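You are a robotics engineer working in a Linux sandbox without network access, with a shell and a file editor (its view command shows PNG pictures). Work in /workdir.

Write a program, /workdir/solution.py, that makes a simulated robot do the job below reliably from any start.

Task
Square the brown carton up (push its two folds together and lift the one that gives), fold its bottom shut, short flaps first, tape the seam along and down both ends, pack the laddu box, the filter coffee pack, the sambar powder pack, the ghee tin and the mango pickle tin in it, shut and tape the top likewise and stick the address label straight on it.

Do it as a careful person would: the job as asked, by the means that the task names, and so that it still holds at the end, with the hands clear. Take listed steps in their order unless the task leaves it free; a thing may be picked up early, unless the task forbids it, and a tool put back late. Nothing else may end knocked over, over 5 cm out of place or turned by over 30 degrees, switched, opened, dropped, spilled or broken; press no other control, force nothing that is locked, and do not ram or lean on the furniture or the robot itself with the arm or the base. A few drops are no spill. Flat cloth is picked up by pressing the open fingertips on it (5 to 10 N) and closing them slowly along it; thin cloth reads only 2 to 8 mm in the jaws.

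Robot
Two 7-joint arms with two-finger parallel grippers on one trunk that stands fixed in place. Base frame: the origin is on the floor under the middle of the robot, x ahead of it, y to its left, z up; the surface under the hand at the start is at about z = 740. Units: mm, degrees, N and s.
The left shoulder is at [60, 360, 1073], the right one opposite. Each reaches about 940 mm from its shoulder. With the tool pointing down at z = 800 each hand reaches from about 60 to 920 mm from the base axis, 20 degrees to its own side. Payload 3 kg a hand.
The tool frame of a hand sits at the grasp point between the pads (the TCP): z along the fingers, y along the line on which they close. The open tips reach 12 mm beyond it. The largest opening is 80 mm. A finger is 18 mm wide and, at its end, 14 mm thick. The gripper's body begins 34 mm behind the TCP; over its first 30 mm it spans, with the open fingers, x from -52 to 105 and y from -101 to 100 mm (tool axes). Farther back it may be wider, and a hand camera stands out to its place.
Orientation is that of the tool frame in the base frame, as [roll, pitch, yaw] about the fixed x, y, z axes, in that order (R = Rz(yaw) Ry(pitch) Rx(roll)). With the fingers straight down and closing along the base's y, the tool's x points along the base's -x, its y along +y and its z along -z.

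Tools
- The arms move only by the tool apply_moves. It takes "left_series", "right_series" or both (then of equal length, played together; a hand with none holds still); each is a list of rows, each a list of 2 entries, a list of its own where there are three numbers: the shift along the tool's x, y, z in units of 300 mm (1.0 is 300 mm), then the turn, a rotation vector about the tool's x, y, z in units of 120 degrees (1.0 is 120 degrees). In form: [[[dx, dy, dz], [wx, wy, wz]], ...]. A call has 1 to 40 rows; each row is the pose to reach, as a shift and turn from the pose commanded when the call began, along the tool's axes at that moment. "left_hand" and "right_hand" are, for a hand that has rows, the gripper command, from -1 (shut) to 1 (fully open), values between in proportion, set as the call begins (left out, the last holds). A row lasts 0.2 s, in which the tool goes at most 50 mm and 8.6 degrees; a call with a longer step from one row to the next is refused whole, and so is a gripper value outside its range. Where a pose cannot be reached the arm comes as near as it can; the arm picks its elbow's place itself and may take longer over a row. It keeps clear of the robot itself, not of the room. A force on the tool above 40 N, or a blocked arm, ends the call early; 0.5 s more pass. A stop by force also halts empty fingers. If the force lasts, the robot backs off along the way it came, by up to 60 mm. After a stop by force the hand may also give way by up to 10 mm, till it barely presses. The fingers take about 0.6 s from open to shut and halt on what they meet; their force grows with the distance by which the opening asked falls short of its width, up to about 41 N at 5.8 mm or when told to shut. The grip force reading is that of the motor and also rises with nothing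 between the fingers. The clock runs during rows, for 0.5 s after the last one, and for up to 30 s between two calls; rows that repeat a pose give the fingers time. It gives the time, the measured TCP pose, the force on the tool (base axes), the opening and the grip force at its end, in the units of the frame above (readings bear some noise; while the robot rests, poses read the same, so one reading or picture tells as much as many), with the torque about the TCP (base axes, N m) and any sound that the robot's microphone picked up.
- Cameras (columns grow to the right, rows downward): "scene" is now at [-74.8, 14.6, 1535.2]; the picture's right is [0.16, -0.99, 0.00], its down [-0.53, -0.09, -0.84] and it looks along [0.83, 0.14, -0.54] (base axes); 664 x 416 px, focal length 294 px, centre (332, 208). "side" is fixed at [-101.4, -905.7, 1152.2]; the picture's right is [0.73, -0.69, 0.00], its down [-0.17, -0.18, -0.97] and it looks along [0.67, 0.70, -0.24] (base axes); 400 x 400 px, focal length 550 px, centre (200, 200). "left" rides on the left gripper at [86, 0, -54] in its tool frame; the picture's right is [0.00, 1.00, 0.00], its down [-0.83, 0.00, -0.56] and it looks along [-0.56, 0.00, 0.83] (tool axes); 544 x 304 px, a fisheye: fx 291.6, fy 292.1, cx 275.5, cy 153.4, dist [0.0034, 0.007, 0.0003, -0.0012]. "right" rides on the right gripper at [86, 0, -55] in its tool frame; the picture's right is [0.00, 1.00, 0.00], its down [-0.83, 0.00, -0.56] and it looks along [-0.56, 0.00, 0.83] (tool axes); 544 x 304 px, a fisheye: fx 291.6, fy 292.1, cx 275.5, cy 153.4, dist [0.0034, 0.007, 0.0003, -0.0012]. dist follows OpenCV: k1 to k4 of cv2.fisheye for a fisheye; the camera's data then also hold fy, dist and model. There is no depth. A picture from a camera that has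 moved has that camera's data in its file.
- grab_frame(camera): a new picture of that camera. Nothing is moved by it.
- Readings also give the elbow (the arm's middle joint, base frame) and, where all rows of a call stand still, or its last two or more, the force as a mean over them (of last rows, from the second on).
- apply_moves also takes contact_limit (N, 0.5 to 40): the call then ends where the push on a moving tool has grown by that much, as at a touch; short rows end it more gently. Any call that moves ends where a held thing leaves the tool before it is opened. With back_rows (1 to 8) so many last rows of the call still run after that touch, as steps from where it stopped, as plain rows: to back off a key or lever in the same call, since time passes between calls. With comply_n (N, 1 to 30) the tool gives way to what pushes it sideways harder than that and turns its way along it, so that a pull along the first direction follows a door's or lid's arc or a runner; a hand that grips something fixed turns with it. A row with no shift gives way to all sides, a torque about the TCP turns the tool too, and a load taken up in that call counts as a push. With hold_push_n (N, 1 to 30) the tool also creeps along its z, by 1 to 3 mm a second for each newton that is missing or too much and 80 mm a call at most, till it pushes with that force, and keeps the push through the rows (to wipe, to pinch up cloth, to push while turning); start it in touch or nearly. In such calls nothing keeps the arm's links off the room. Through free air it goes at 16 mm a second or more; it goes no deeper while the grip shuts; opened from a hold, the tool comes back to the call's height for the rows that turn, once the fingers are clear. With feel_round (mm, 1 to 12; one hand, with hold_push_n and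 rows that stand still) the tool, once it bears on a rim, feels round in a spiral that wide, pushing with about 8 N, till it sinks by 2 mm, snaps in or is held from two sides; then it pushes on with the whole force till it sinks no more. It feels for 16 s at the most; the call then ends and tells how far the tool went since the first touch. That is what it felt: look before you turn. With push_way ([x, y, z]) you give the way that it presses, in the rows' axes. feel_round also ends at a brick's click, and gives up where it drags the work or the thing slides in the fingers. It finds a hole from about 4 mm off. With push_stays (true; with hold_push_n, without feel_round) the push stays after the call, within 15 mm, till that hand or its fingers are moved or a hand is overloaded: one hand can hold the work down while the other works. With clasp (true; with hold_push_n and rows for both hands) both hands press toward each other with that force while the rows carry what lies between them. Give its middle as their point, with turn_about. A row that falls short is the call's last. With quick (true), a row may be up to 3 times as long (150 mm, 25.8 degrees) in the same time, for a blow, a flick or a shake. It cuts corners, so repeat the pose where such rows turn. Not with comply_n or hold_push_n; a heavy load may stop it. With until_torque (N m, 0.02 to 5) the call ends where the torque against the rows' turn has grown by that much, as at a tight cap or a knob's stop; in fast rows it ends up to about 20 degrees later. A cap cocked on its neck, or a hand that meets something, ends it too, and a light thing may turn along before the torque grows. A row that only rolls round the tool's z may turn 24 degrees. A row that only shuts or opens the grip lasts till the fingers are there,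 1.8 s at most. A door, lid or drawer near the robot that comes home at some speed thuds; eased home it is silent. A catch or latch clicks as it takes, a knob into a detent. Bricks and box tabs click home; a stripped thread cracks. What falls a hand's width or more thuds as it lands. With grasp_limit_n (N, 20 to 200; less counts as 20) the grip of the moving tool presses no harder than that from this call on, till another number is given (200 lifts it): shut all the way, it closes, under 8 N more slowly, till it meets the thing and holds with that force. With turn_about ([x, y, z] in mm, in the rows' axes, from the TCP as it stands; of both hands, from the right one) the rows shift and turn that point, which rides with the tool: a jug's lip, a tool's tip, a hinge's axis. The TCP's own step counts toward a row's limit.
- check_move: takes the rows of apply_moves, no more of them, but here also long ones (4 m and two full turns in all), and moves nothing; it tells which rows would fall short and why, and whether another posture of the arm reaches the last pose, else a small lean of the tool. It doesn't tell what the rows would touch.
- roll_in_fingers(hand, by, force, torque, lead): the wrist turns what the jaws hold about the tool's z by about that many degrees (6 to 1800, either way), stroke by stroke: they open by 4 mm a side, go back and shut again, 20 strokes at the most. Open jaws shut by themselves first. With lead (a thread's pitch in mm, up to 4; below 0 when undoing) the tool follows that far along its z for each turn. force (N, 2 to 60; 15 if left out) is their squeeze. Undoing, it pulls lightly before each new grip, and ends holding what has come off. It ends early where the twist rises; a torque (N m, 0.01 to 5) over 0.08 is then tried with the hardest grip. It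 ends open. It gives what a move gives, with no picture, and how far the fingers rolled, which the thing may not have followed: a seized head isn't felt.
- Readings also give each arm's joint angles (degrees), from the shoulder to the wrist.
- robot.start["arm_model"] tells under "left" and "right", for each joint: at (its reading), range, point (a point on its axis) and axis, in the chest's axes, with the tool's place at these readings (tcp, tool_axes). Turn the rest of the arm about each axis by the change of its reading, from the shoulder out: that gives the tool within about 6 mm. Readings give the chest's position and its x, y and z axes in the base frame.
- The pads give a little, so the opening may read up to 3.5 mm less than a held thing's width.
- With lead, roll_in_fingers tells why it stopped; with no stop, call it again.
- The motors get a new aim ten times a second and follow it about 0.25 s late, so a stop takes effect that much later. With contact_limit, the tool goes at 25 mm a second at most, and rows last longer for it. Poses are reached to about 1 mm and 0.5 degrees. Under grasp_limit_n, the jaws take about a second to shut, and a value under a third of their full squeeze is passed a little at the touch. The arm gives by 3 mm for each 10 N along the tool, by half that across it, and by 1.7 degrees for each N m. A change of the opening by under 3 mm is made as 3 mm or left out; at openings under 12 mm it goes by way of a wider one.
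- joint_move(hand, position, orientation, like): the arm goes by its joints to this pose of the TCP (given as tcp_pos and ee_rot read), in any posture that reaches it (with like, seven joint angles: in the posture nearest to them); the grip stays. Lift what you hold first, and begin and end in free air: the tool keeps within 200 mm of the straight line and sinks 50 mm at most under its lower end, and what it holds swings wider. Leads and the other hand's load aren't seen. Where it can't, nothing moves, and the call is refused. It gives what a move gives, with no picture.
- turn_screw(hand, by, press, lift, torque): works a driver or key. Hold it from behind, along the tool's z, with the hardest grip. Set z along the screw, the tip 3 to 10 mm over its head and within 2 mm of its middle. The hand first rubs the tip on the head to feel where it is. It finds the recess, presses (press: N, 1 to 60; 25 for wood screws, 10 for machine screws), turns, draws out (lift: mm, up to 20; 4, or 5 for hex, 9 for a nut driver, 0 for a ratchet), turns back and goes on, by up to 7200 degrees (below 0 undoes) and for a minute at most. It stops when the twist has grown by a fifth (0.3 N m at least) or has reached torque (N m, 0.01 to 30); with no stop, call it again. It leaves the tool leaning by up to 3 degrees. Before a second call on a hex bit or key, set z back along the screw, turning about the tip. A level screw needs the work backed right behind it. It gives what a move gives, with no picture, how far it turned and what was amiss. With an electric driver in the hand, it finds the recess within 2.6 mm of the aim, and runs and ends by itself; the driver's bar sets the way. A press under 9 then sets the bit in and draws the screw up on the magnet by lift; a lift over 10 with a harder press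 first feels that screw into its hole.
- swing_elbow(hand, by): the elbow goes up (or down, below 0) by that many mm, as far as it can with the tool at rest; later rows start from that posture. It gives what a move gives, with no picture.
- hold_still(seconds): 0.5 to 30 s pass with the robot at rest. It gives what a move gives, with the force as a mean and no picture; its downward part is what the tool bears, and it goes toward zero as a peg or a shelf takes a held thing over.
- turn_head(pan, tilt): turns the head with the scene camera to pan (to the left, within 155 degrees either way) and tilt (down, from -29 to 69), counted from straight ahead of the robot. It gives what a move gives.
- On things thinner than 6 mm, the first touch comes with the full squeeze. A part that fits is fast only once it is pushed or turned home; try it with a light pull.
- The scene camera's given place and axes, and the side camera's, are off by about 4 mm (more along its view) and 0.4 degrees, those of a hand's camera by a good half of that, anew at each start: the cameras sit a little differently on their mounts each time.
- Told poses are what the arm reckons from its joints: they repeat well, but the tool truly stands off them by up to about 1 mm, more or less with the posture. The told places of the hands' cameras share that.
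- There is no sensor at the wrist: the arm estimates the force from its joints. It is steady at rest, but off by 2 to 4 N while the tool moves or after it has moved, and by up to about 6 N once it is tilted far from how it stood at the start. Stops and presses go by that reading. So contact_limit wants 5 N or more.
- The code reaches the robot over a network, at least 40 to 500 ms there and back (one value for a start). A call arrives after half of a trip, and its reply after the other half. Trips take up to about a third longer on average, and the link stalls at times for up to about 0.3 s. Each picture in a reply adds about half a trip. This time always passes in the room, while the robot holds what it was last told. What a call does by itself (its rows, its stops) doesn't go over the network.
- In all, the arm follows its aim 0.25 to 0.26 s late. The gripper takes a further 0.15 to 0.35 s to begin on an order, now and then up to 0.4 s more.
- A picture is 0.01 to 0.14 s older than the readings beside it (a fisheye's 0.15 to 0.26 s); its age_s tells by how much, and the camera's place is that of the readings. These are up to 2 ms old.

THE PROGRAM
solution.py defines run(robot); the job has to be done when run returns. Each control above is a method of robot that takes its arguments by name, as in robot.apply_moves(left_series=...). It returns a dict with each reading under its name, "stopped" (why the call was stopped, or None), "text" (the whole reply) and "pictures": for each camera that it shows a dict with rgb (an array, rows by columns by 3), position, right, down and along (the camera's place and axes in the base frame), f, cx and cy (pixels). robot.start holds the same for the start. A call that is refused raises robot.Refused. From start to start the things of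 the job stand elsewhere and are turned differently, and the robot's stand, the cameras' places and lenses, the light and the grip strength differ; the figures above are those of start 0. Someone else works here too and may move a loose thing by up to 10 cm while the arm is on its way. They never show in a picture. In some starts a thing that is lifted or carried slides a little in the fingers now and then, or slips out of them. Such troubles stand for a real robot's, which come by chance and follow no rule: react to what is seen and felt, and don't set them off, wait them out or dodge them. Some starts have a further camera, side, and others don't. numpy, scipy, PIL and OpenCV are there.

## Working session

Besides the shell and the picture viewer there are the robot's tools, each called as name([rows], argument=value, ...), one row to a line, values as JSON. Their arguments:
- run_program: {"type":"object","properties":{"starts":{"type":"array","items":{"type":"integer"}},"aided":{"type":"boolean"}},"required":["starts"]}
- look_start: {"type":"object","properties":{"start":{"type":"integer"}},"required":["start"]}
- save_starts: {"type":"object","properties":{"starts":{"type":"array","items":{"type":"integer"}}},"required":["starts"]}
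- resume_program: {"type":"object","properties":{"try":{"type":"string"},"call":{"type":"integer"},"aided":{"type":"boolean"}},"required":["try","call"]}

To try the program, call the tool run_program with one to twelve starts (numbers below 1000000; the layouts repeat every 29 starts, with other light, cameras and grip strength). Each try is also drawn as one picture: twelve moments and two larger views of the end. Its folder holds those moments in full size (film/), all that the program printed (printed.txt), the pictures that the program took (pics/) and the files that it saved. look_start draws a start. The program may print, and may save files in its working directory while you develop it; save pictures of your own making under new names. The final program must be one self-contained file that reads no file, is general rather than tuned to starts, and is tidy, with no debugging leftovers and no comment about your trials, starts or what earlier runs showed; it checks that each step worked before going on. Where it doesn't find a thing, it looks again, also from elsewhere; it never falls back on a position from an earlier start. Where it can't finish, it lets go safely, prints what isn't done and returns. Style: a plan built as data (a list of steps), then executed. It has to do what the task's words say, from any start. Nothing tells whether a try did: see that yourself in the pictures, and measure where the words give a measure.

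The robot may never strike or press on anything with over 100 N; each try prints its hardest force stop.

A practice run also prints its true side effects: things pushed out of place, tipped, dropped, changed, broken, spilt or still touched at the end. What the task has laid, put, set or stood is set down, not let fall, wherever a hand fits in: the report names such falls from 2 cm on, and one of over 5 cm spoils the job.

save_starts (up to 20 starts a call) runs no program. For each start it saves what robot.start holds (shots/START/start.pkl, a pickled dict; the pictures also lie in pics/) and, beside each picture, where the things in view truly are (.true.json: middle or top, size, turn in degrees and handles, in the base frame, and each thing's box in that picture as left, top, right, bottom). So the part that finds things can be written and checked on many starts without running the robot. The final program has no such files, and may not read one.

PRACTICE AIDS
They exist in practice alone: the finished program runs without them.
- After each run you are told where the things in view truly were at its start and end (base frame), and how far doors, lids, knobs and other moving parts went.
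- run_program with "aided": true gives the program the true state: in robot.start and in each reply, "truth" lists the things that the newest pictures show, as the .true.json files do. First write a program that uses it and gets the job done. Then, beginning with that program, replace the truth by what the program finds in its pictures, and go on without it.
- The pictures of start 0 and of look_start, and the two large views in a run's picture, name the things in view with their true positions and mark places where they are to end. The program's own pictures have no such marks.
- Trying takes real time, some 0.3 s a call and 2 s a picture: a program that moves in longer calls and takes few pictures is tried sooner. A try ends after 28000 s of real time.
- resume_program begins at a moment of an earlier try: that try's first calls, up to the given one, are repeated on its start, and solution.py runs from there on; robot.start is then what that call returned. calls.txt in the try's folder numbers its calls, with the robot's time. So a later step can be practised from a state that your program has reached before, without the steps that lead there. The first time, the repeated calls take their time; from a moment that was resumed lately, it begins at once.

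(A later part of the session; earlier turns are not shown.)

```bash
cd /workdir && wc -l src/* && cat src/a_geometry.py src/b_vision.py
```

```text
  106 src/a_geometry.py
  184 src/b_vision.py
   83 src/c_things.py
  110 src/d_body.py
   63 src/e_looking.py
  120 src/f_carton.py
  139 src/g_flaps.py
   70 src/h_tape.py
   72 src/i_goods.py
   51 src/j_label.py
   24 src/z_plan.py
 1022 total
"""Square a flat carton up, tape its bottom, pack it, tape its top and label it.

Lengths are in mm, angles in degrees. PLAN, near the end, lists the steps.
"""
from typing import NamedTuple

import cv2
import numpy as np
from scipy.optimize import minimize
from scipy.spatial.transform import Rotation

# ------------------------------------------------------------------ geometry

X, Y, Z = np.eye(3)
HANDS = ("left", "right")
TABLE = 740.0


class Trouble(Exception):
    """A step did not do what it should."""


def vec(*values):
    return np.array(values, float)


def unit(v):
    return np.asarray(v, float) / np.linalg.norm(v)


def sin(degrees):
    return np.sin(np.radians(degrees))


def cos(degrees):
    return np.cos(np.radians(degrees))


def wrap(degrees, period=360):
    return (degrees + period / 2) % period - period / 2


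def rot(axis, degrees):
    return Rotation.from_rotvec(unit(axis) * np.radians(degrees)).as_matrix()


def axes(z, x):
    """The orientation with this z axis and about this x axis."""
    z = unit(z)
    x = unit(x - np.dot(x, z) * z)
    return np.column_stack([x, np.cross(z, x), z])


def turn_between(a, b):
    """The rotation vector, in degrees and in the axes of a, that leads from a to b."""
    return np.degrees(Rotation.from_matrix(a.T @ b).as_rotvec())


class Pose(NamedTuple):
    p: np.ndarray
    R: np.ndarray

    def __matmul__(self, other):
        return Pose(self.at(other.p), self.R @ other.R)

    def at(self, points):
        return self.p + np.asarray(points, float) @ self.R.T

    def local(self, points):
        return (np.asarray(points, float) - self.p) @ self.R

    def inverse(self):
        return Pose(-self.p @ self.R, self.R.T)

    def moved(self, x=0, y=0, z=0):
        return Pose(self.p + vec(x, y, z), self.R)

    def level(self, z):
        return Pose(vec(self.p[0], self.p[1], z), self.R)

    def towards(self, other, share):
        turn = np.radians(turn_between(self.R, other.R)) * share
        return Pose(self.p + (other.p - self.p) * share, self.R @ Rotation.from_rotvec(turn).as_matrix())

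    def gap(self, other):
        return np.linalg.norm(self.p - other.p), np.linalg.norm(turn_between(self.R, other.R))

    @property
    def yaw(self):
        return np.degrees(np.arctan2(self.R[1, 0], self.R[0, 0]))


def spot(x, y, yaw=0, z=TABLE):
    """An upright frame, by default on the table."""
    return Pose(vec(x, y, z), rot(Z, yaw))


def block(xs, ys, zs):
    return np.array([(x, y, z) for x in xs for y in ys for z in zs], float)


def drum(x, y, radius, zs):
    return np.array([(x + radius * cos(a), y + radius * sin(a), z) for a in range(0, 360, 15) for z in zs])


DOWN = axes(-Z, -X)

# -------------------------------------------------------------------- vision


def ramp(value, low, high):
    return np.clip((value - low) / (high - low), 0, 1)


class Colour(NamedTuple):
    """A range of hues with a least saturation; with white, very bright grey counts too."""
    hues: tuple
    saturation: float
    white: float = 0.0

    def share(self, hsv):
        hue, saturation, value = cv2.split(hsv)
        low, high = self.hues
        inside = (high - low) / 2 - np.abs(wrap(hue - (low + high) / 2))
        tinted = ramp(inside, -4, 4) * ramp(saturation / self.saturation, 0.5, 1.5) * ramp(value, 0.12, 0.25)
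        return np.maximum(tinted, self.white * ramp(value, 1.4, 2.0) * ramp(saturation, 0.4, 0.25))


CARD = Colour((25, 38), 0.2)
RED = Colour((-9, 9), 0.15)
ROLL = Colour((-9, 36), 0.2)
PAPER = Colour((0, -20), 1.0, white=1.0)


class Picture:
    """A camera's picture, scaled so that the table is grey with a brightness of 1."""

    def __init__(self, data, hidden=(), grey=None):
        self.eye = np.array(data["position"], float)
        self.axes = np.array([data["right"], data["down"], data["along"]], float)
        self.focal = vec(data["f"], data.get("fy", data["f"]))
        self.middle = vec(data["cx"], data["cy"])
        self.dist = data["dist"] if data.get("model") == "fisheye" else None
        rgb = np.asarray(data["rgb"], np.float32)
        self.clear = np.ones(rgb.shape[:2], np.uint8)
        for solid in hidden:
            cv2.fillConvexPoly(self.clear, cv2.convexHull(self.project(solid).astype(np.int32)), 0)
        self.grey = self.table_colour(rgb) if grey is None else grey
        self.rgb = rgb / self.grey

    def project(self, points):
        local = (points - self.eye) @ self.axes.T
        radius = np.hypot(local[..., 0], local[..., 1]) + 1e-9
        angle = np.arctan2(radius, local[..., 2])
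        if self.dist is None:
            stretch = np.tan(np.minimum(angle, 1.5))
        else:
            stretch = angle * np.polyval([*self.dist[::-1], 1], angle ** 2)
        return self.middle + self.focal * local[..., :2] * (stretch / radius)[..., None]

    def sample(self, points, image=None):
        """The colours at a grid of points, and which of the points are in view."""
        pixels = self.project(points).astype(np.float32)
        colours = cv2.remap(self.rgb if image is None else image, pixels, None, cv2.INTER_LINEAR)
        return colours, cv2.remap(self.clear.astype(np.float32), pixels, None, cv2.INTER_LINEAR) > 0.99

    def table_colour(self, rgb):
        colours, seen = self.sample(block(range(580, 1000, 6), range(-600, 300, 6), [TABLE])[None], rgb)
        logs = np.log(colours[seen] + 1)
        tints = logs - logs.mean(1, keepdims=True)
        alike = np.ones(len(logs), bool)
        for width in (0.2, 0.1, 0.06):
            alike = np.linalg.norm(tints - np.median(tints[alike], 0), axis=1) < width
        return np.exp(np.median(tints[alike], 0) + np.median(logs[alike])).astype(np.float32)


class Overhead:
    """A picture cast on a level plane: a square map about a centre, step mm to the pixel."""

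    def __init__(self, picture, centre, reach, step):
        self.eye, self.step = picture.eye, step
        self.corner = centre - vec(reach, reach, 0)
        ticks = np.arange(0, 2 * reach, step)
        self.points = self.corner + np.dstack([*np.meshgrid(ticks, ticks), np.zeros((len(ticks),) * 2)])
        rgb, self.seen = picture.sample(self.points)
        self.hsv = cv2.cvtColor(rgb, cv2.COLOR_RGB2HSV)

    def outline(self, solids):
        """The mask of the pixels that these convex solids cover."""
        mask = np.zeros(self.seen.shape, np.uint8)
        for solid in solids:
            rays = solid - self.eye
            cast = self.eye + rays * ((self.corner[2] - self.eye[2]) / np.minimum(rays[:, 2:], -20))
            pixels = np.round((cast - self.corner)[:, :2] / self.step * 16).astype(np.int32)
            cv2.fillConvexPoly(mask, cv2.convexHull(pixels), 1, shift=4)
        return mask


class Shape(NamedTuple):
    """How a thing looks: parts(*joints) lists its convex solids, each with its colour."""
    parts: object
    reach: float
    height: float
    least_match: float
    joints: tuple = ()
    symmetry: float = 180


class Sighting(NamedTuple):
    frame: Pose
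    joints: tuple
    match: float
    seen: float


def climb(score, start, steps):
    """Maximise score, starting anew with ever smaller steps."""
    best = np.array(start, float)
    for size in (1, -0.4, 0.15):
        simplex = np.vstack([np.zeros(len(best)), np.eye(len(best)) * size])
        options = {"initial_simplex": simplex, "xatol": abs(size) / 12, "fatol": np.inf}
        best = best + steps * minimize(lambda shift: -score(best + steps * shift), simplex[0],
                                       method="Nelder-Mead", options=options).x
    return best


def fit(pictures, shape, guess, margin=40, step=1.0):
    """Slide, turn and bend the shape from a guess until its outline best covers its colours."""
    centre = guess.at(vec(0, 0, shape.height))
    maps = [Overhead(picture, centre, shape.reach + margin, step) for picture in pictures]
    colours = {colour for colour, _ in shape.parts(*shape.joints)}
    print_size = np.ones((2 * round(2 / step) + 1,) * 2)
    evidence = [(view, colour, (2 * cv2.morphologyEx(colour.share(view.hsv), cv2.MORPH_CLOSE, print_size) - 1) * view.seen)
                for view in maps for colour in colours]

    def masks(values):
        frame, parts = spot(*values[:3], guess.p[2]), shape.parts(*values[3:])
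        for view, colour, votes in evidence:
            yield view, votes, view.outline([frame.at(solid) for own, solid in parts if own == colour])

    def score(values):
        return sum(float(votes[mask > 0].sum()) for _, votes, mask in masks(values))

    stride = 8 * step
    values = climb(score, [*guess.p[:2], guess.yaw, *shape.joints],
                   vec(stride, stride, min(8, 60 * stride / shape.reach), *[12] * len(shape.joints)))
    inner, outer, seen = [], [], []
    band = np.ones((2 * round(7 / step) + 1,) * 2, np.uint8)
    for view, votes, mask in masks(values):
        inner.append(votes[(mask > 0) & view.seen])
        outer.append(votes[(cv2.dilate(mask, band) > mask) & view.seen])
        seen.append(len(inner[-1]) / max(1, mask.sum()))
    inner, outer = np.concatenate(inner), np.concatenate(outer)
    match = (inner.mean() - outer.mean()) / 2 if len(inner) and len(outer) else 0.0
    return Sighting(spot(*values[:3], guess.p[2]), tuple(values[3:]), match, max(seen))


def patches(picture, shape):
    """Frames on the table under the patches of the shape's first colour, the largest first."""
    colour = shape.parts(*shape.joints)[0][0]
    view = Overhead(picture, vec(780, -150, TABLE + shape.height), 680, 2.0)
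    on_table = view.seen & (np.abs(view.points[..., 0] - 770) < 260)
    share = (colour if colour == PAPER else colour._replace(white=0)).share(view.hsv)
    mask = cv2.morphologyEx(((share > 0.5) & on_table).astype(np.uint8), cv2.MORPH_CLOSE, np.ones((3, 3)))
    mask = cv2.morphologyEx(mask, cv2.MORPH_OPEN, np.ones((4, 4)))
    contours = cv2.findContours(mask, cv2.RETR_EXTERNAL, cv2.CHAIN_APPROX_SIMPLE)[0]
    found = []
    for contour in sorted(contours, key=cv2.contourArea, reverse=True):
        middle, (length, width), yaw = cv2.minAreaRect(contour)
        if 0.04 < cv2.contourArea(contour) * (view.step / shape.reach) ** 2 < 5:
            found.append(spot(*(view.corner[:2] + vec(*middle) * view.step), wrap(yaw + 90 * (width > length), 180)))
    return found[:4]


def recognise(pictures, shape, guess=None):
    """The sighting of the shape near the guess, or else anywhere on the table; None if there is none."""
    fine = float(np.clip(shape.reach / 200, 0.5, 1))

    def best_of(seeds):
        rough = [fit(pictures, shape, seed, 110, 3 * fine) for seed in seeds]
        if rough:
            best = max(rough, key=lambda found: found.match * min(1, found.seen / 0.8))
            found = fit(pictures, shape._replace(joints=best.joints), best.frame, 30, fine)
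            if found.match > shape.least_match and found.seen > 0.5:
                return found._replace(frame=spot(*found.frame.p[:2], wrap(found.frame.yaw, shape.symmetry),
                                                 found.frame.p[2]))
        return None

    return (best_of([guess] if guess is not None else [])
            or best_of([seed for picture in pictures for seed in patches(picture, shape)]))
```

```bash
cd /workdir && cat src/c_things.py src/d_body.py src/e_looking.py
```

```text
# -------------------------------------------------------------------- things
# A carton's frame has x across it, away from the robot, and y along its seam.

HALF_WIDTH, HALF_LENGTH, FLAP = 77, 112, 75
UPRIGHT_RIM, UPTURNED_RIM = 103.0, 176.5
FEEDER_HEIGHT = 75


class Good(NamedTuple):
    """A thing to pack, its place in the carton, and how the hand leans and slants to get it there."""
    name: str
    size: tuple
    colour: Colour
    place: tuple
    lean: float
    slant: float
    lift: float

    @property
    def round(self):
        return self.size[0] == self.size[1]

    @property
    def shape(self):
        length, width, height = self.size
        solid = (drum(0, 0, width / 2, (0, height)) if self.round
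                 else block((-length / 2, length / 2), (-width / 2, width / 2), (0, height)))
        return Shape(lambda: [(self.colour, solid)], length / 2 + 20, height, 0.55)


GOODS = (
    Good("laddu box", (110, 55, 35), Colour((-32, -7), 0.15, 0.8), (6, -43, 0), 20, 20, 10),
    Good("filter coffee pack", (90, 50, 36), Colour((115, 170), 0.09, 0.8), (6, 38, 0), 20, -16, 14),
    Good("sambar powder pack", (85, 50, 30), Colour((7, 26), 0.2, 0.8), (6, 38, 36), 17, -12, 2),
    Good("ghee tin", (54, 54, 40), Colour((35, 58), 0.2, 1.0), (-24, -43, 35), 5, 8, 2),
    Good("mango pickle tin", (54, 54, 40), Colour((-8, 9), 0.15, 1.0), (34, -43, 35), 25, 10, 4),
)


def flat_parts():
    return [(CARD, block((-125.5, 125.5), (-185, 185), (0, 9)))]


def tube_parts(skew):
    """The squared carton on its side, its top skew mm to the left of its bottom."""
    return [(CARD, np.vstack([block((-125.5, 125.5), (-113, 113), (0,)),
                              block((-125.5, 125.5), (skew - 113, skew + 113), (156,))]))]


def carton_parts(rim, near=None, far=None, right=None, left=None):
    """The standing carton, shut or with its upper flaps leaning outward by these angles."""
    if near is None:
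        return [(CARD, block((-79, 79), (-114, 114), (0, rim + 2)))]
    solids = [block((-79, 79), (-114, 114), (0, rim))] * (rim == UPRIGHT_RIM)
    for side, long, short in ((-1, near, right), (1, far, left)):
        solids += [vec(side * HALF_WIDTH, 0, 0) + block((-2, 2), (-112, 112), (0, rim)),
                   vec(0, side * HALF_LENGTH, 0) + block((-77, 77), (-2, 2), (0, rim - 4)),
                   vec(side * HALF_WIDTH, 0, rim) + block((-2, 2), (-110, 110), (0, FLAP)) @ rot(Y, side * long).T,
                   vec(0, side * HALF_LENGTH, rim - 4) + block((-73, 73), (-2, 2), (0, FLAP)) @ rot(X, -side * short).T]
    return [(CARD, solid) for solid in solids]


def gun_parts():
    """The tape gun on its side: handle, roll and hub, about the place where it is gripped."""
    return [(RED, block((-117.5, 12), (-12, 12), (17, 41))),
            (ROLL, drum(71, 26, 55.5, (5.5, 52.5))),
            (RED, drum(71, 26, 36, (52,)))]


def label_shape(height):
    return Shape(lambda: [(PAPER, block((-57, 57), (-38, 38), (height,)))], 70, height, 0.4)


FLAT = Shape(flat_parts, 230, 9, 0.68)
TUBE = Shape(tube_parts, 200, 156, 0.7, joints=(0,))
UPTURNED_OPEN = Shape(lambda: carton_parts(UPTURNED_RIM, 0, 0, 0, 0), 220, UPTURNED_RIM + FLAP, 0.6)
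UPTURNED_SHUT = Shape(lambda: carton_parts(UPTURNED_RIM), 200, UPTURNED_RIM, 0.6)
UPRIGHT_OPEN = Shape(lambda: carton_parts(UPRIGHT_RIM, 0, 0, 0, 0), 200, UPRIGHT_RIM + FLAP, 0.6)
UPRIGHT_SPREAD = Shape(lambda *flaps: carton_parts(UPRIGHT_RIM, *flaps), 220, UPRIGHT_RIM + 40, 0.55, (50,) * 4)
UPRIGHT_SHUT = Shape(lambda: carton_parts(UPRIGHT_RIM), 180, UPRIGHT_RIM, 0.6)
TAPE_GUN = Shape(gun_parts, 150, 40, 0.6, symmetry=360)
LABEL = label_shape(FEEDER_HEIGHT)

# --------------------------------------------------------------------- robot

HOME = {"left": Pose(vec(600, 130, 1150), DOWN), "right": Pose(vec(600, -340, 1150), DOWN)}
HOME_JOINTS = {"left": [20, 4, 3, 101, 0, 74, 23], "right": [2, -4, 0, 111, 0, 72, 2]}
SHOULDER = {"left": vec(60, 360), "right": vec(60, -360)}
CAMERA_PLACE = vec(86, 0, -54.5)


class Body:
    """The robot, moved along poses that are given in the base frame."""

    def __init__(self, robot):
        self.robot = robot
        self.reply = robot.start
        self.aim = {hand: self.pose(hand) for hand in HANDS}
        self.grey = {}

    def pose(self, hand):
        turn = Rotation.from_euler("xyz", self.reply[hand + "_ee_rot"], degrees=True)
        return Pose(vec(*self.reply[hand + "_tcp_pos"]), turn.as_matrix())

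    def force(self, hand):
        return vec(*self.reply[hand + "_force"])

    def width(self, hand):
        return self.reply[hand + "_grip_width"]

    def heard(self, sound):
        return any(line.startswith("heard") and sound in line for line in self.reply["text"].splitlines())

    def move(self, left=None, right=None, jaws=None, mm=40, deg=8, hold=0, **options):
        """Take each hand through its pose or list of poses, by at most mm and deg a row.

        jaws is the opening of the hands that move, or one for each by name.
        Tells whether a contact_limit was met; any other stop is trouble.
        """
        ways = {hand: [self.aim[hand]] + (way if isinstance(way, list) else [way])
                for hand, way in zip(HANDS, (left, right)) if way is not None}
        legs = max(len(way) for way in ways.values())
        ways = {hand: way + way[-1:] * (legs - len(way)) for hand, way in ways.items()}
        rows = []
        for leg in range(1, legs):
            gaps = np.array([way[leg - 1].gap(way[leg]) for way in ways.values()])
            count = max(1, int(np.ceil((gaps / (mm, deg)).max() - 1e-6)))
            rows += [{hand: way[leg - 1].towards(way[leg], (i + 1) / count) for hand, way in ways.items()}
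                     for i in range(count)]
        rows += rows[-1:] * hold
        if jaws is not None:
            openings = jaws if isinstance(jaws, dict) else dict.fromkeys(ways, jaws)
            options.update({hand + "_hand": float(opening) / 40 - 1 for hand, opening in openings.items()})
        for first in range(0, len(rows), 40):
            if self.play(rows[first:first + 40], options):
                return True
        return False

    def play(self, rows, options):
        series = {}
        for hand in rows[0]:
            origin = self.aim[hand]
            series[hand + "_series"] = [[(origin.local(row[hand].p) / 300).tolist(),
                                         (turn_between(origin.R, row[hand].R) / 120).tolist()] for row in rows]
        self.reply = self.robot.apply_moves(**series, **options)
        self.aim.update(rows[-1])
        stopped = self.reply["stopped"]
        short = [hand for hand in rows[0] if max(np.divide(self.aim[hand].gap(self.pose(hand)), (25, 12))) > 1]
        if stopped or short:
            self.aim = {hand: self.pose(hand) for hand in HANDS}
        if stopped and "contact_limit" not in options:
            raise Trouble(f"the arm stopped: {stopped}")
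        if short and not stopped:
            raise Trouble(f"the {short[0]} hand fell short of its pose")
        return bool(stopped)

    def move_both(self, frame, pairs, **options):
        """Take both hands through pairs of poses that are given in a frame."""
        return self.move(*([frame @ pair[i] for pair in pairs] for i in (0, 1)), **options)

    def grip(self, hand, opening, hold=3, **options):
        self.move(**{hand: self.aim[hand]}, jaws=opening, hold=hold, **options)

    def go_home(self, *hands):
        """Bring raised hands to their rest over the table, with the arms in their usual posture."""
        for hand in hands or HANDS:
            euler = Rotation.from_matrix(HOME[hand].R).as_euler("xyz", degrees=True)
            self.reply = self.robot.joint_move(hand=hand, position=HOME[hand].p.tolist(),
                                               orientation=euler.tolist(), like=HOME_JOINTS[hand])
            self.aim[hand] = HOME[hand]
            if self.reply["stopped"]:
                self.aim[hand] = self.pose(hand)
                raise Trouble(f"the arm stopped: {self.reply['stopped']}")

    def picture(self, camera):
        data = self.robot.grab_frame(camera=camera)["pictures"][camera]
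        fingers = []
        if camera in HANDS:
            half = self.width(camera) / 2
            finger = np.vstack([block((-13, 13), (half - 3, half + 18), (-9, 15)),
                                block((-15, 15), (half + 3, half + 32), (-34,))])
            fingers = [self.pose(camera).at(finger * (1, side, 1)) for side in (1, -1)]
        picture = Picture(data, fingers, self.grey.get(camera))
        self.grey[camera] = picture.grey
        return picture


def viewing(target, distance, heading=0, slant=24, bank=0):
    """The pose from which a hand's camera sees the target, slant degrees off the vertical."""
    turn = rot(Z, heading) @ rot(X, bank) @ rot(Y, 30 - slant)
    eye = target + turn @ vec(-sin(30), 0, cos(30)) * distance
    return Pose(eye - turn @ DOWN @ CAMERA_PLACE, turn @ DOWN)

# ------------------------------------------------------------------- looking

WORK_SPOT = spot(660, -190, -14)
LOOKOUTS = (HOME, {hand: pose.moved(-70, -130, 30) for hand, pose in HOME.items()},
            {hand: pose.moved(70, 110, 0) for hand, pose in HOME.items()})


class Job:
    """The robot, where each thing was last seen, and what each hand holds."""

    def __init__(self, robot):
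        self.body = Body(robot)
        self.places = {}
        self.holding = {}


def search_table(job, shapes):
    """Find these things from above, going on to further lookouts while one is missing."""
    body, missing = job.body, dict(shapes)
    body.go_home()
    for lookout in LOOKOUTS:
        body.move(**lookout, jaws=80)
        pictures = [body.picture(camera) for camera in HANDS + ("scene",) * (lookout is LOOKOUTS[-1])]
        for name, shape in list(missing.items()):
            sightings = [found for picture in pictures if (found := recognise([picture], shape))]
            if sightings:
                job.places[name] = max(sightings, key=lambda found: found.match * found.seen).frame
                del missing[name]
        if not missing:
            return pictures
    raise Trouble("cannot find the " + " or the ".join(missing))


def sight(job, name, shape, views):
    """Look at a thing from views(its frame), a pose for each hand by name, following it if it has moved."""
    body = job.body
    for _ in range(4):
        expected = job.places[name]
        poses = views(expected)
        body.move(**poses)
        found = recognise([body.picture(hand) for hand in poses], shape, expected)
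        if found is None:
            break
        job.places[name] = found.frame
        if np.linalg.norm(found.frame.p - expected.p) < 30:
            return found
    raise Trouble(f"the {name} does not look as it should")


def sight_carton(job, shape, hands=HANDS):
    def views(frame):
        top = frame.at(vec(0, 0, shape.height))
        distance = {FLAT: 380, TUBE: 330}.get(shape, 290)
        return {hand: viewing(top + 60 * side * Y, distance, 0, 24, -20 * side)
                for hand, side in zip(HANDS, (1, -1)) if hand in hands}

    return sight(job, "carton", shape, views)


def survey(job):
    search_table(job, {"carton": FLAT, "tape gun": TAPE_GUN, "address label": LABEL,
                       **{good.name: good.shape for good in GOODS}})
```

```bash
cd /workdir && cat src/f_carton.py src/g_flaps.py src/h_tape.py
```

```text
# ------------------------------------------------ squaring and turning over

FLAT_SPOT = spot(680, -150, -10)


def slide_flat_carton(job):
    """Press on the flat carton and slide it to where both hands reach its folds well."""
    body = job.body
    for _ in range(4):
        frame = sight_carton(job, FLAT).frame
        distance, angle = frame.gap(FLAT_SPOT)
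        if distance < 20 and angle < 5:
            return
        press = Pose(vec(0, 0, 19), DOWN)
        body.move(left=HOME["left"], right=(frame @ press).moved(z=30), jaws=80)
        body.move(right=frame @ press, mm=6)
        body.move(right=FLAT_SPOT @ press, mm=8, deg=2)
        body.move(right=(FLAT_SPOT @ press).moved(z=150))
    raise Trouble("the flat carton does not slide into place")


def at_folds(opening, squeeze, swing=None):
    """Fingertips at the flat carton's two folds as its lower crease opens and its long wall swings up."""
    diagonal = np.hypot(220 + 150 * cos(opening), 150 * sin(opening))
    if swing is None:
        level = np.degrees(np.arcsin(150 * sin(opening) / diagonal))
        swing = level + (opening - level) * max(0, 1 - opening / 40)
    other = opening - swing
    drift = np.clip((opening - 20) / 70, 0, 1)
    crease = vec(-21 * drift, -35 - 110 * drift, 14)
    tips = (crease + vec(0, 220 * cos(swing) - squeeze, 220 * sin(swing)),
            crease + vec(0, squeeze - 150 * cos(other), 150 * sin(other)))
    tilts = np.clip(other - 36, 0, 50), np.clip(swing - 30, 0, 50) * (opening > 50)
    turns = [rot(X, -side * tilt) @ axes(-Z, side * Y) for side, tilt in zip((1, -1), tilts)]
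    return [Pose(tip + 9 * turn[:, 0], turn) for tip, turn in zip(tips, turns)]


def raised(pair, height):
    return [pose.moved(z=height) for pose in pair]


def square_up(job):
    """Push the folds together, lift the left one, and bend the creases past square so that they stay."""
    body = job.body
    slide_flat_carton(job)
    frame = job.places["carton"]
    apart = at_folds(0, -12)
    body.move_both(frame, [raised(apart, 130), raised(apart, 25)], jaws=50)
    body.move_both(frame, [apart, at_folds(0, 14)], mm=5)
    body.move_both(frame, [at_folds(*step) for step in ((4, 14), (8, 12), (12, 9), (16, 6), (22, 3))], mm=4)
    body.move_both(frame, [at_folds(opening, -1) for opening in range(30, 91, 10)], mm=10)
    bending = ((100, 39), (110, 43), (120, 45), (135, 47), (146, 49), (138, 40), (127, 30), (118, 22), (112, 17))
    body.move_both(frame, [at_folds(opening, -2, swing) for opening, swing in bending], mm=8, deg=4)
    left, right = at_folds(112, -2, 17)
    body.move(left=frame @ left.moved(y=30), mm=3)
    body.move_both(frame, [(left.moved(0, 60, 30), right.moved(0, -40, 20))], mm=10)
    body.move_both(frame, [(left.moved(0, 60, 130), right.moved(0, -40, 160))])
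    job.places["carton"] = frame @ spot(-21, -35, 0, 0)
    skew, = sight_carton(job, TUBE).joints
    if abs(skew) > 45:
        raise Trouble("the carton has not stayed square")


def at_end_wall(side, tilt, roll, squeeze):
    """Fingertips at an end wall, the hand tilt degrees below level and rolled about its own axis."""
    reach = HALF_LENGTH + 2 + 12 * cos(tilt) + 9 * sin(tilt) - squeeze
    return Pose(side * reach * Y, rot(X, side * tilt) @ rot(Y, roll) @ axes(-side * Y, -Z))


def shove(job, distance):
    """Push the carton along its seam, to the left or, below 0, to the right."""
    body, frame, side = job.body, job.places["carton"], -1 if distance > 0 else 1
    pushing = at_end_wall(side, 45, 0, 0).moved(z=65)
    hand, other = HANDS[::side]
    body.move(**{hand: [frame @ pushing.moved(0, 45 * side, 150), frame @ pushing.moved(y=25 * side)],
                 other: HOME[other].moved(y=-120 * side)}, jaws=60)
    body.move(**{hand: frame @ pushing.moved(y=distance)}, mm=8)
    body.move(**{hand: [frame @ pushing.moved(y=distance + 25 * side), frame @ pushing.moved(0, distance + 45 * side, 200)]})
    job.places["carton"] = frame @ spot(0, distance, 0, 0)


def turn_over(job, hold, landing, angle, tilt, opening, squeeze, left_ahead=0):
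    """Clasp the carton at the frame hold, roll it by the angle, and set it down with that frame at landing.

    With the left hand rolled 90 degrees ahead, its fingers lie one above the other and keep a tube square.
    """
    body = job.body

    def carry(*steps, **options):
        body.move(*[[frame @ at_end_wall(side, slope, roll + left_ahead * (side > 0), push)
                     for frame, slope, roll, push in steps] for side in (1, -1)], **options)

    carry((hold.moved(z=190), 50, 0, -50), (hold.moved(z=70), tilt, 0, -25), (hold, tilt, 0, -18), jaws=opening, mm=25)
    carry((hold, tilt, 0, squeeze), mm=4)
    aloft = landing.level(TABLE + 190)
    carry((hold.moved(z=25), tilt, 0, squeeze), (aloft, tilt, 0, squeeze), mm=10, deg=3)
    carry(*[(aloft, tilt, roll, squeeze) for roll in range(45, angle + 1, 45)], mm=15)
    carry((landing.moved(z=10), tilt, angle, squeeze), mm=12)
    carry((landing.moved(z=-1), tilt, angle, squeeze), mm=2)
    carry((landing, tilt, angle, -15), mm=5)
    carry((landing.moved(z=50), 15, angle, -45), (landing.level(1100), 50, angle - 90, -90))
    body.go_home()


def stand_bottom_up(job):
    found = sight_carton(job, TUBE)
    aside = WORK_SPOT.p[1] - 10 - found.frame.p[1] - found.joints[0] / 2
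    if abs(aside) > 25:
        shove(job, aside)
        found = sight_carton(job, TUBE)
    hold = found.frame @ spot(-22, 0.6 * found.joints[0], 0, 115)
    turn_over(job, hold, WORK_SPOT @ spot(36, 0, 0, 125.5 + 22), 90, 0, 30, 7, left_ahead=90)
    job.places["carton"] = WORK_SPOT


def turn_upright(job):
    hold = sight_carton(job, UPTURNED_SHUT).frame @ spot(0, 0, 0, UPTURNED_RIM + 2 - 75)
    turn_over(job, hold, WORK_SPOT @ spot(0, 0, 0, 75), 180, 7, 40, 10)
    job.places["carton"] = WORK_SPOT

# --------------------------------------------------------------------- flaps
# These poses are given in the frame of the carton's rim. Side 1 is left, or far.


def touching(turn, finger, point, normal):
    """The pose in which the fingertip, at finger along the tool's y, touches a plane at a point."""
    depth = np.abs(turn.T @ normal) @ (9, 7, 7)
    return Pose(point + normal * depth - turn @ vec(0, finger, 5), turn)


def on_short_flap(side, folded, out, turn, finger, gap=0):
    """A fingertip on the outer face of a short flap, out mm from its crease."""
    along, normal = vec(0, -side * sin(folded), cos(folded)), vec(0, side * cos(folded), sin(folded))
    return touching(turn, finger, vec(0, side * 110, -4) + out * along + (4 + gap) * normal, normal)


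def folding_short(folded, out, gap=0, beside=0):
    """Both hands on the short flaps, the left one nearer and the right one farther by beside."""
    return [on_short_flap(side, folded, out, rot(X, -side * 30) @ DOWN, -side * 47, gap).moved(x=-side * beside)
            for side in (1, -1)]


def pinching_long(side, folded, back=0):
    """The right hand at the end of a long flap, with the flap between its jaws."""
    turn = rot(Y, -side * folded)
    return Pose(vec(side * 75, -104 - back, -1) + turn @ vec(side * 2, 0, 64), turn @ axes(Y, Z))


def holding_down(x, y, height, tilt=60):
    """The left hand's fingertips across the top, height above the shut flaps."""
    return touching(rot(X, tilt) @ axes(-Y, -Z), 0, vec(x, y, 4 + height), Z)


ON_BOTH_SHORT_FLAPS = Pose(vec(-42, 0, 11), DOWN)


def fold_upright_short_flaps(body, rim):
    """Overbend both short flaps, so that they stay low enough for the left hand to press both."""
    start = folding_short(0, 58, 15)
    body.move_both(rim, [raised(start, 110), start], jaws=80, mm=25)
    body.move_both(rim, [folding_short(folded, 58 - folded / 15) for folded in range(0, 91, 15)], mm=8)
    body.move_both(rim, [folding_short(folded, 52) for folded in (100, 110, 122)], mm=4)
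    body.move_both(rim, [folding_short(folded, 52) for folded in (105, 90, 70, 50)], mm=10)
    left, right = raised(folding_short(40, 55), 60)
    body.move_both(rim, [(left, right), (left.moved(z=20), right.moved(0, -120, 20))])
    body.move(left=[rim @ ON_BOTH_SHORT_FLAPS.moved(z=110), rim @ ON_BOTH_SHORT_FLAPS.moved(z=50)], mm=25)
    body.move(left=rim @ ON_BOTH_SHORT_FLAPS, mm=5)


def fold_spread_short_flaps(body, rim):
    """Fold both short flaps; the right hand keeps its flap down until the left hand presses both."""
    start = folding_short(-65, 88, 8)
    body.move_both(rim, [raised(start, 110), start], jaws=80, mm=25)
    arc = ((-60, 72, 12), (-45, 62, 8), (-20, 58, 3), (0, 58), (15, 58), (30, 58), (45, 58),
           (60, 56, 0, 14), (75, 54, 0, 28), (90, 52, 0, 42))
    body.move_both(rim, [folding_short(*step) for step in arc], mm=8)
    body.move_both(rim, [folding_short(100, 50, 0, 42), folding_short(108, 48, 0, 42)], mm=4)
    keeping = folding_short(96, 45, 0, 42)[1]
    rising = [folding_short(folded, 52, 0, 42)[0] for folded in (90, 70, 50, 35)]
    rising.append(on_short_flap(1, 30, 60, DOWN, 47, 10).moved(x=-42))
    body.move(left=[rim @ pose for pose in rising], right=rim @ keeping, mm=10)
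    pressing = [on_short_flap(1, folded, 60, DOWN, 47).moved(x=-42) for folded in (35, 50, 65, 80)]
    body.move(left=[rim @ pose for pose in pressing + [ON_BOTH_SHORT_FLAPS]], mm=8)
    body.move(right=[rim @ keeping.moved(0, -20, 25), rim @ keeping.moved(0, -90, 90)])


def fold_long_flap(body, rim, side, rest):
    body.move(right=rim @ pinching_long(side, -rest, 70), jaws=70)
    body.move(right=rim @ pinching_long(side, -rest), mm=10)
    body.grip("right", 0)
    body.move(right=[rim @ pinching_long(side, folded) for folded in np.linspace(-rest, 74, 14)], deg=6)


def release_long_flap(body, rim, side):
    body.grip("right", 10)
    body.move(right=rim @ pinching_long(side, 72, 50), mm=10)


def fold_shut(job, shape, height, fold_short_flaps):
    """Fold the short flaps, then the long ones; the left hand stays on them."""
    body = job.body
    found = sight_carton(job, shape)
    rim = found.frame.moved(z=height)
    near, far = found.joints[:2] or (0, 0)
    fold_short_flaps(body, rim)
    fold_long_flap(body, rim, 1, far)
    body.move(left=[rim @ ON_BOTH_SHORT_FLAPS.moved(z=70), rim @ holding_down(40, 130, 80),
                    rim @ holding_down(77, 92, 50, 30)], mm=20)
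    body.move(left=rim @ holding_down(77, 92, 10, 30), mm=6)
    release_long_flap(body, rim, 1)
    body.move(left=rim @ holding_down(77, 92, -3, 30), right=rim @ pinching_long(1, 20, 70))
    fold_long_flap(body, rim, -1, near)
    body.move(left=[rim @ holding_down(77, 92, 60, 30), rim @ holding_down(10, 50, 65)], mm=15)
    body.move(left=rim @ holding_down(10, 50, 13), mm=4)
    release_long_flap(body, rim, -1)
    body.move(left=[rim @ holding_down(5, 50, 0), rim @ holding_down(0, 48, -13)], mm=3)
    body.move(right=[rim @ Pose(vec(0, -200, 100), rot(X, -10) @ axes(Y, Z)),
                     rim @ Pose(vec(0, -270, 150), rot(X, -50) @ rot(Y, 120) @ axes(Y, -Z)), HOME["right"]])


def spreading_short(spread, out, gap=0):
    pair = []
    for side in (1, -1):
        along, normal = vec(0, side * sin(spread), cos(spread)), vec(0, -side * cos(spread), sin(spread))
        point = vec(0, side * HALF_LENGTH, -4) + out * along + (2 + gap) * normal
        pair.append(touching(rot(X, -side * 15) @ DOWN, -side * 47, point, normal))
    return pair


def spreading_long(spread, out, gap=0):
    pair = []
    for side in (-1, 1):
        along, normal = vec(side * sin(spread), 0, cos(spread)), vec(-side * cos(spread), 0, sin(spread))
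        turn = rot(X, side * 20) @ rot(Y, side * 10) @ axes(-Z, side * X)
        point = vec(side * HALF_WIDTH, 0, 0) + out * along + (2 + gap + 7 * abs(turn[:, 1] @ normal)) * normal
        pair.append(touching(turn, 0, point, normal))
    return pair


def spread_flaps(job):
    """Bend the four top flaps outward, two opposite ones at a time, so that a hand fits in."""
    body = job.body
    rim = sight_carton(job, UPRIGHT_OPEN).frame.moved(z=UPRIGHT_RIM)

    def bend(pushing, start):
        body.move_both(rim, [raised(start, 80), start], mm=20)
        body.move_both(rim, [pushing(0, 66)] + [pushing(spread, 58) for spread in range(15, 106, 15)], mm=10)
        body.move_both(rim, [pushing(spread, 58) for spread in (80, 55, 40)] + [raised(pushing(40, 58), 130)], mm=15)

    bend(spreading_short, spreading_short(0, 60, 15))
    start = spreading_long(0, 68, 10)
    body.move(left=rim @ Pose(vec(-60, 150, 170), start[0].R),
              right=[rim @ Pose(vec(60, -200, 170), rot(Z, 90) @ DOWN), rim @ Pose(vec(70, -120, 170), start[1].R)], jaws=0)
    bend(spreading_long, start)
    body.move(left=HOME["left"], right=Pose(vec(720, -330, 1080), rot(Z, 90) @ DOWN), jaws=80)
    body.go_home()
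    if min(sight_carton(job, UPRIGHT_SPREAD).joints) < 25:
        raise Trouble("the flaps have sprung back")

# ---------------------------------------------------------------------- tape

GUN_GRIP = Pose(vec(0, 0, 29), DOWN @ rot(Y, -10))
ROLLER = Pose(vec(-177, -33, 0), np.eye(3))
ASIDE = Pose(vec(600, 480, 1150), DOWN)
GUN_WAYPOINT = Pose(vec(680, -420, 1080), rot(Z, -15) @ rot(X, -50) @ rot(Z, 10) @ GUN_GRIP.R)


def rolling(y, height, pitch):
    """The right hand's pose for the gun's roller at y along the seam, the gun pitch degrees below level."""
    turn = axes(X, vec(0, cos(pitch), sin(pitch)))
    return Pose(vec(0, y, height) - turn @ ROLLER.p, turn @ rot(Y, -10))


def take_gun(job):
    body = job.body
    frame = sight(job, "tape gun", TAPE_GUN, lambda gun: {"right": viewing(gun.at(vec(10, 10, 30)), 290, gun.yaw)}).frame
    grip = frame @ GUN_GRIP
    body.move(right=[grip.moved(z=120), grip.moved(z=35)], jaws=50)
    if body.move(right=grip, mm=10, contact_limit=10):
        raise Trouble("the hand has landed on the tape gun")
    body.grip("right", 0, hold=5)
    if not 18 < body.width("right") < 26:
        raise Trouble("the tape gun's handle is not in the jaws")
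    job.holding["right"] = "tape gun"
    body.move(right=grip.moved(z=200), mm=20)
    body.move(right=GUN_WAYPOINT, deg=6)


def return_gun(job):
    body = job.body
    grip = job.places["tape gun"] @ GUN_GRIP
    body.move(right=[GUN_WAYPOINT, grip.moved(z=200), grip.moved(z=25)], deg=6)
    body.move(right=grip.moved(z=-3), mm=4, contact_limit=8)
    body.grip("right", 50)
    del job.holding["right"]
    body.move(right=grip.moved(z=250))


def tape_seam(job, shape, height):
    """While the left hand holds the flaps: roll tape up the right end, along the seam and down the left end."""
    body = job.body
    rim = sight_carton(job, shape, ["right"]).frame.moved(z=height)
    take_gun(job)

    def roll(*steps, **options):
        body.move(right=[rim @ rolling(*step) for step in steps], **options)

    roll((-170, 36, 85), deg=6)
    roll((-170, -50, 85), (-140, -50, 85), mm=15)
    roll((-116, -50, 85), mm=3)
    roll((-118, 0, 85), mm=5)
    roll((-118, 8, 85), (-112, 12, 85), (-100, 12, 85), (-60, 12, 85), mm=5)
    body.move(left=rim @ holding_down(0, 50, 20), mm=5)
    body.move(left=[rim @ holding_down(0, 90, 60), rim @ holding_down(0, 300, 100), ASIDE], mm=25)
    roll((-20, 9, 70), (20, 9, 55), (60, 9, 45), (105, 9, 45), mm=6, deg=3)
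    roll((112, 12, 45), (134, 12, 35), (134, -8, 25), mm=5, deg=3)
    turn = rot(vec(0.6, 0.8, 0), -5) @ rot(Z, -55) @ DOWN
    brace = Pose(rim.at(vec(-30, 15, 6)), turn)
    around = [Pose(vec(600, 400, 1280), turn), Pose(vec(650, 20, 1260), turn), brace.moved(z=200)]
    body.move(left=around + [brace.moved(z=28)], jaws=0)
    body.move(left=brace, mm=4)
    roll((117, -8, 25), mm=3)
    roll((117, -55, 25), (135, -55, 25), mm=4)
    body.move(left=around[::-1])
    roll((140, -55, 40), (150, -55, 55), (165, -55, 70), (180, -55, 85), (230, -55, 85), mm=10)
    roll((230, 170, 85), (-200, 170, 85))
    return_gun(job)
    body.go_home()
```

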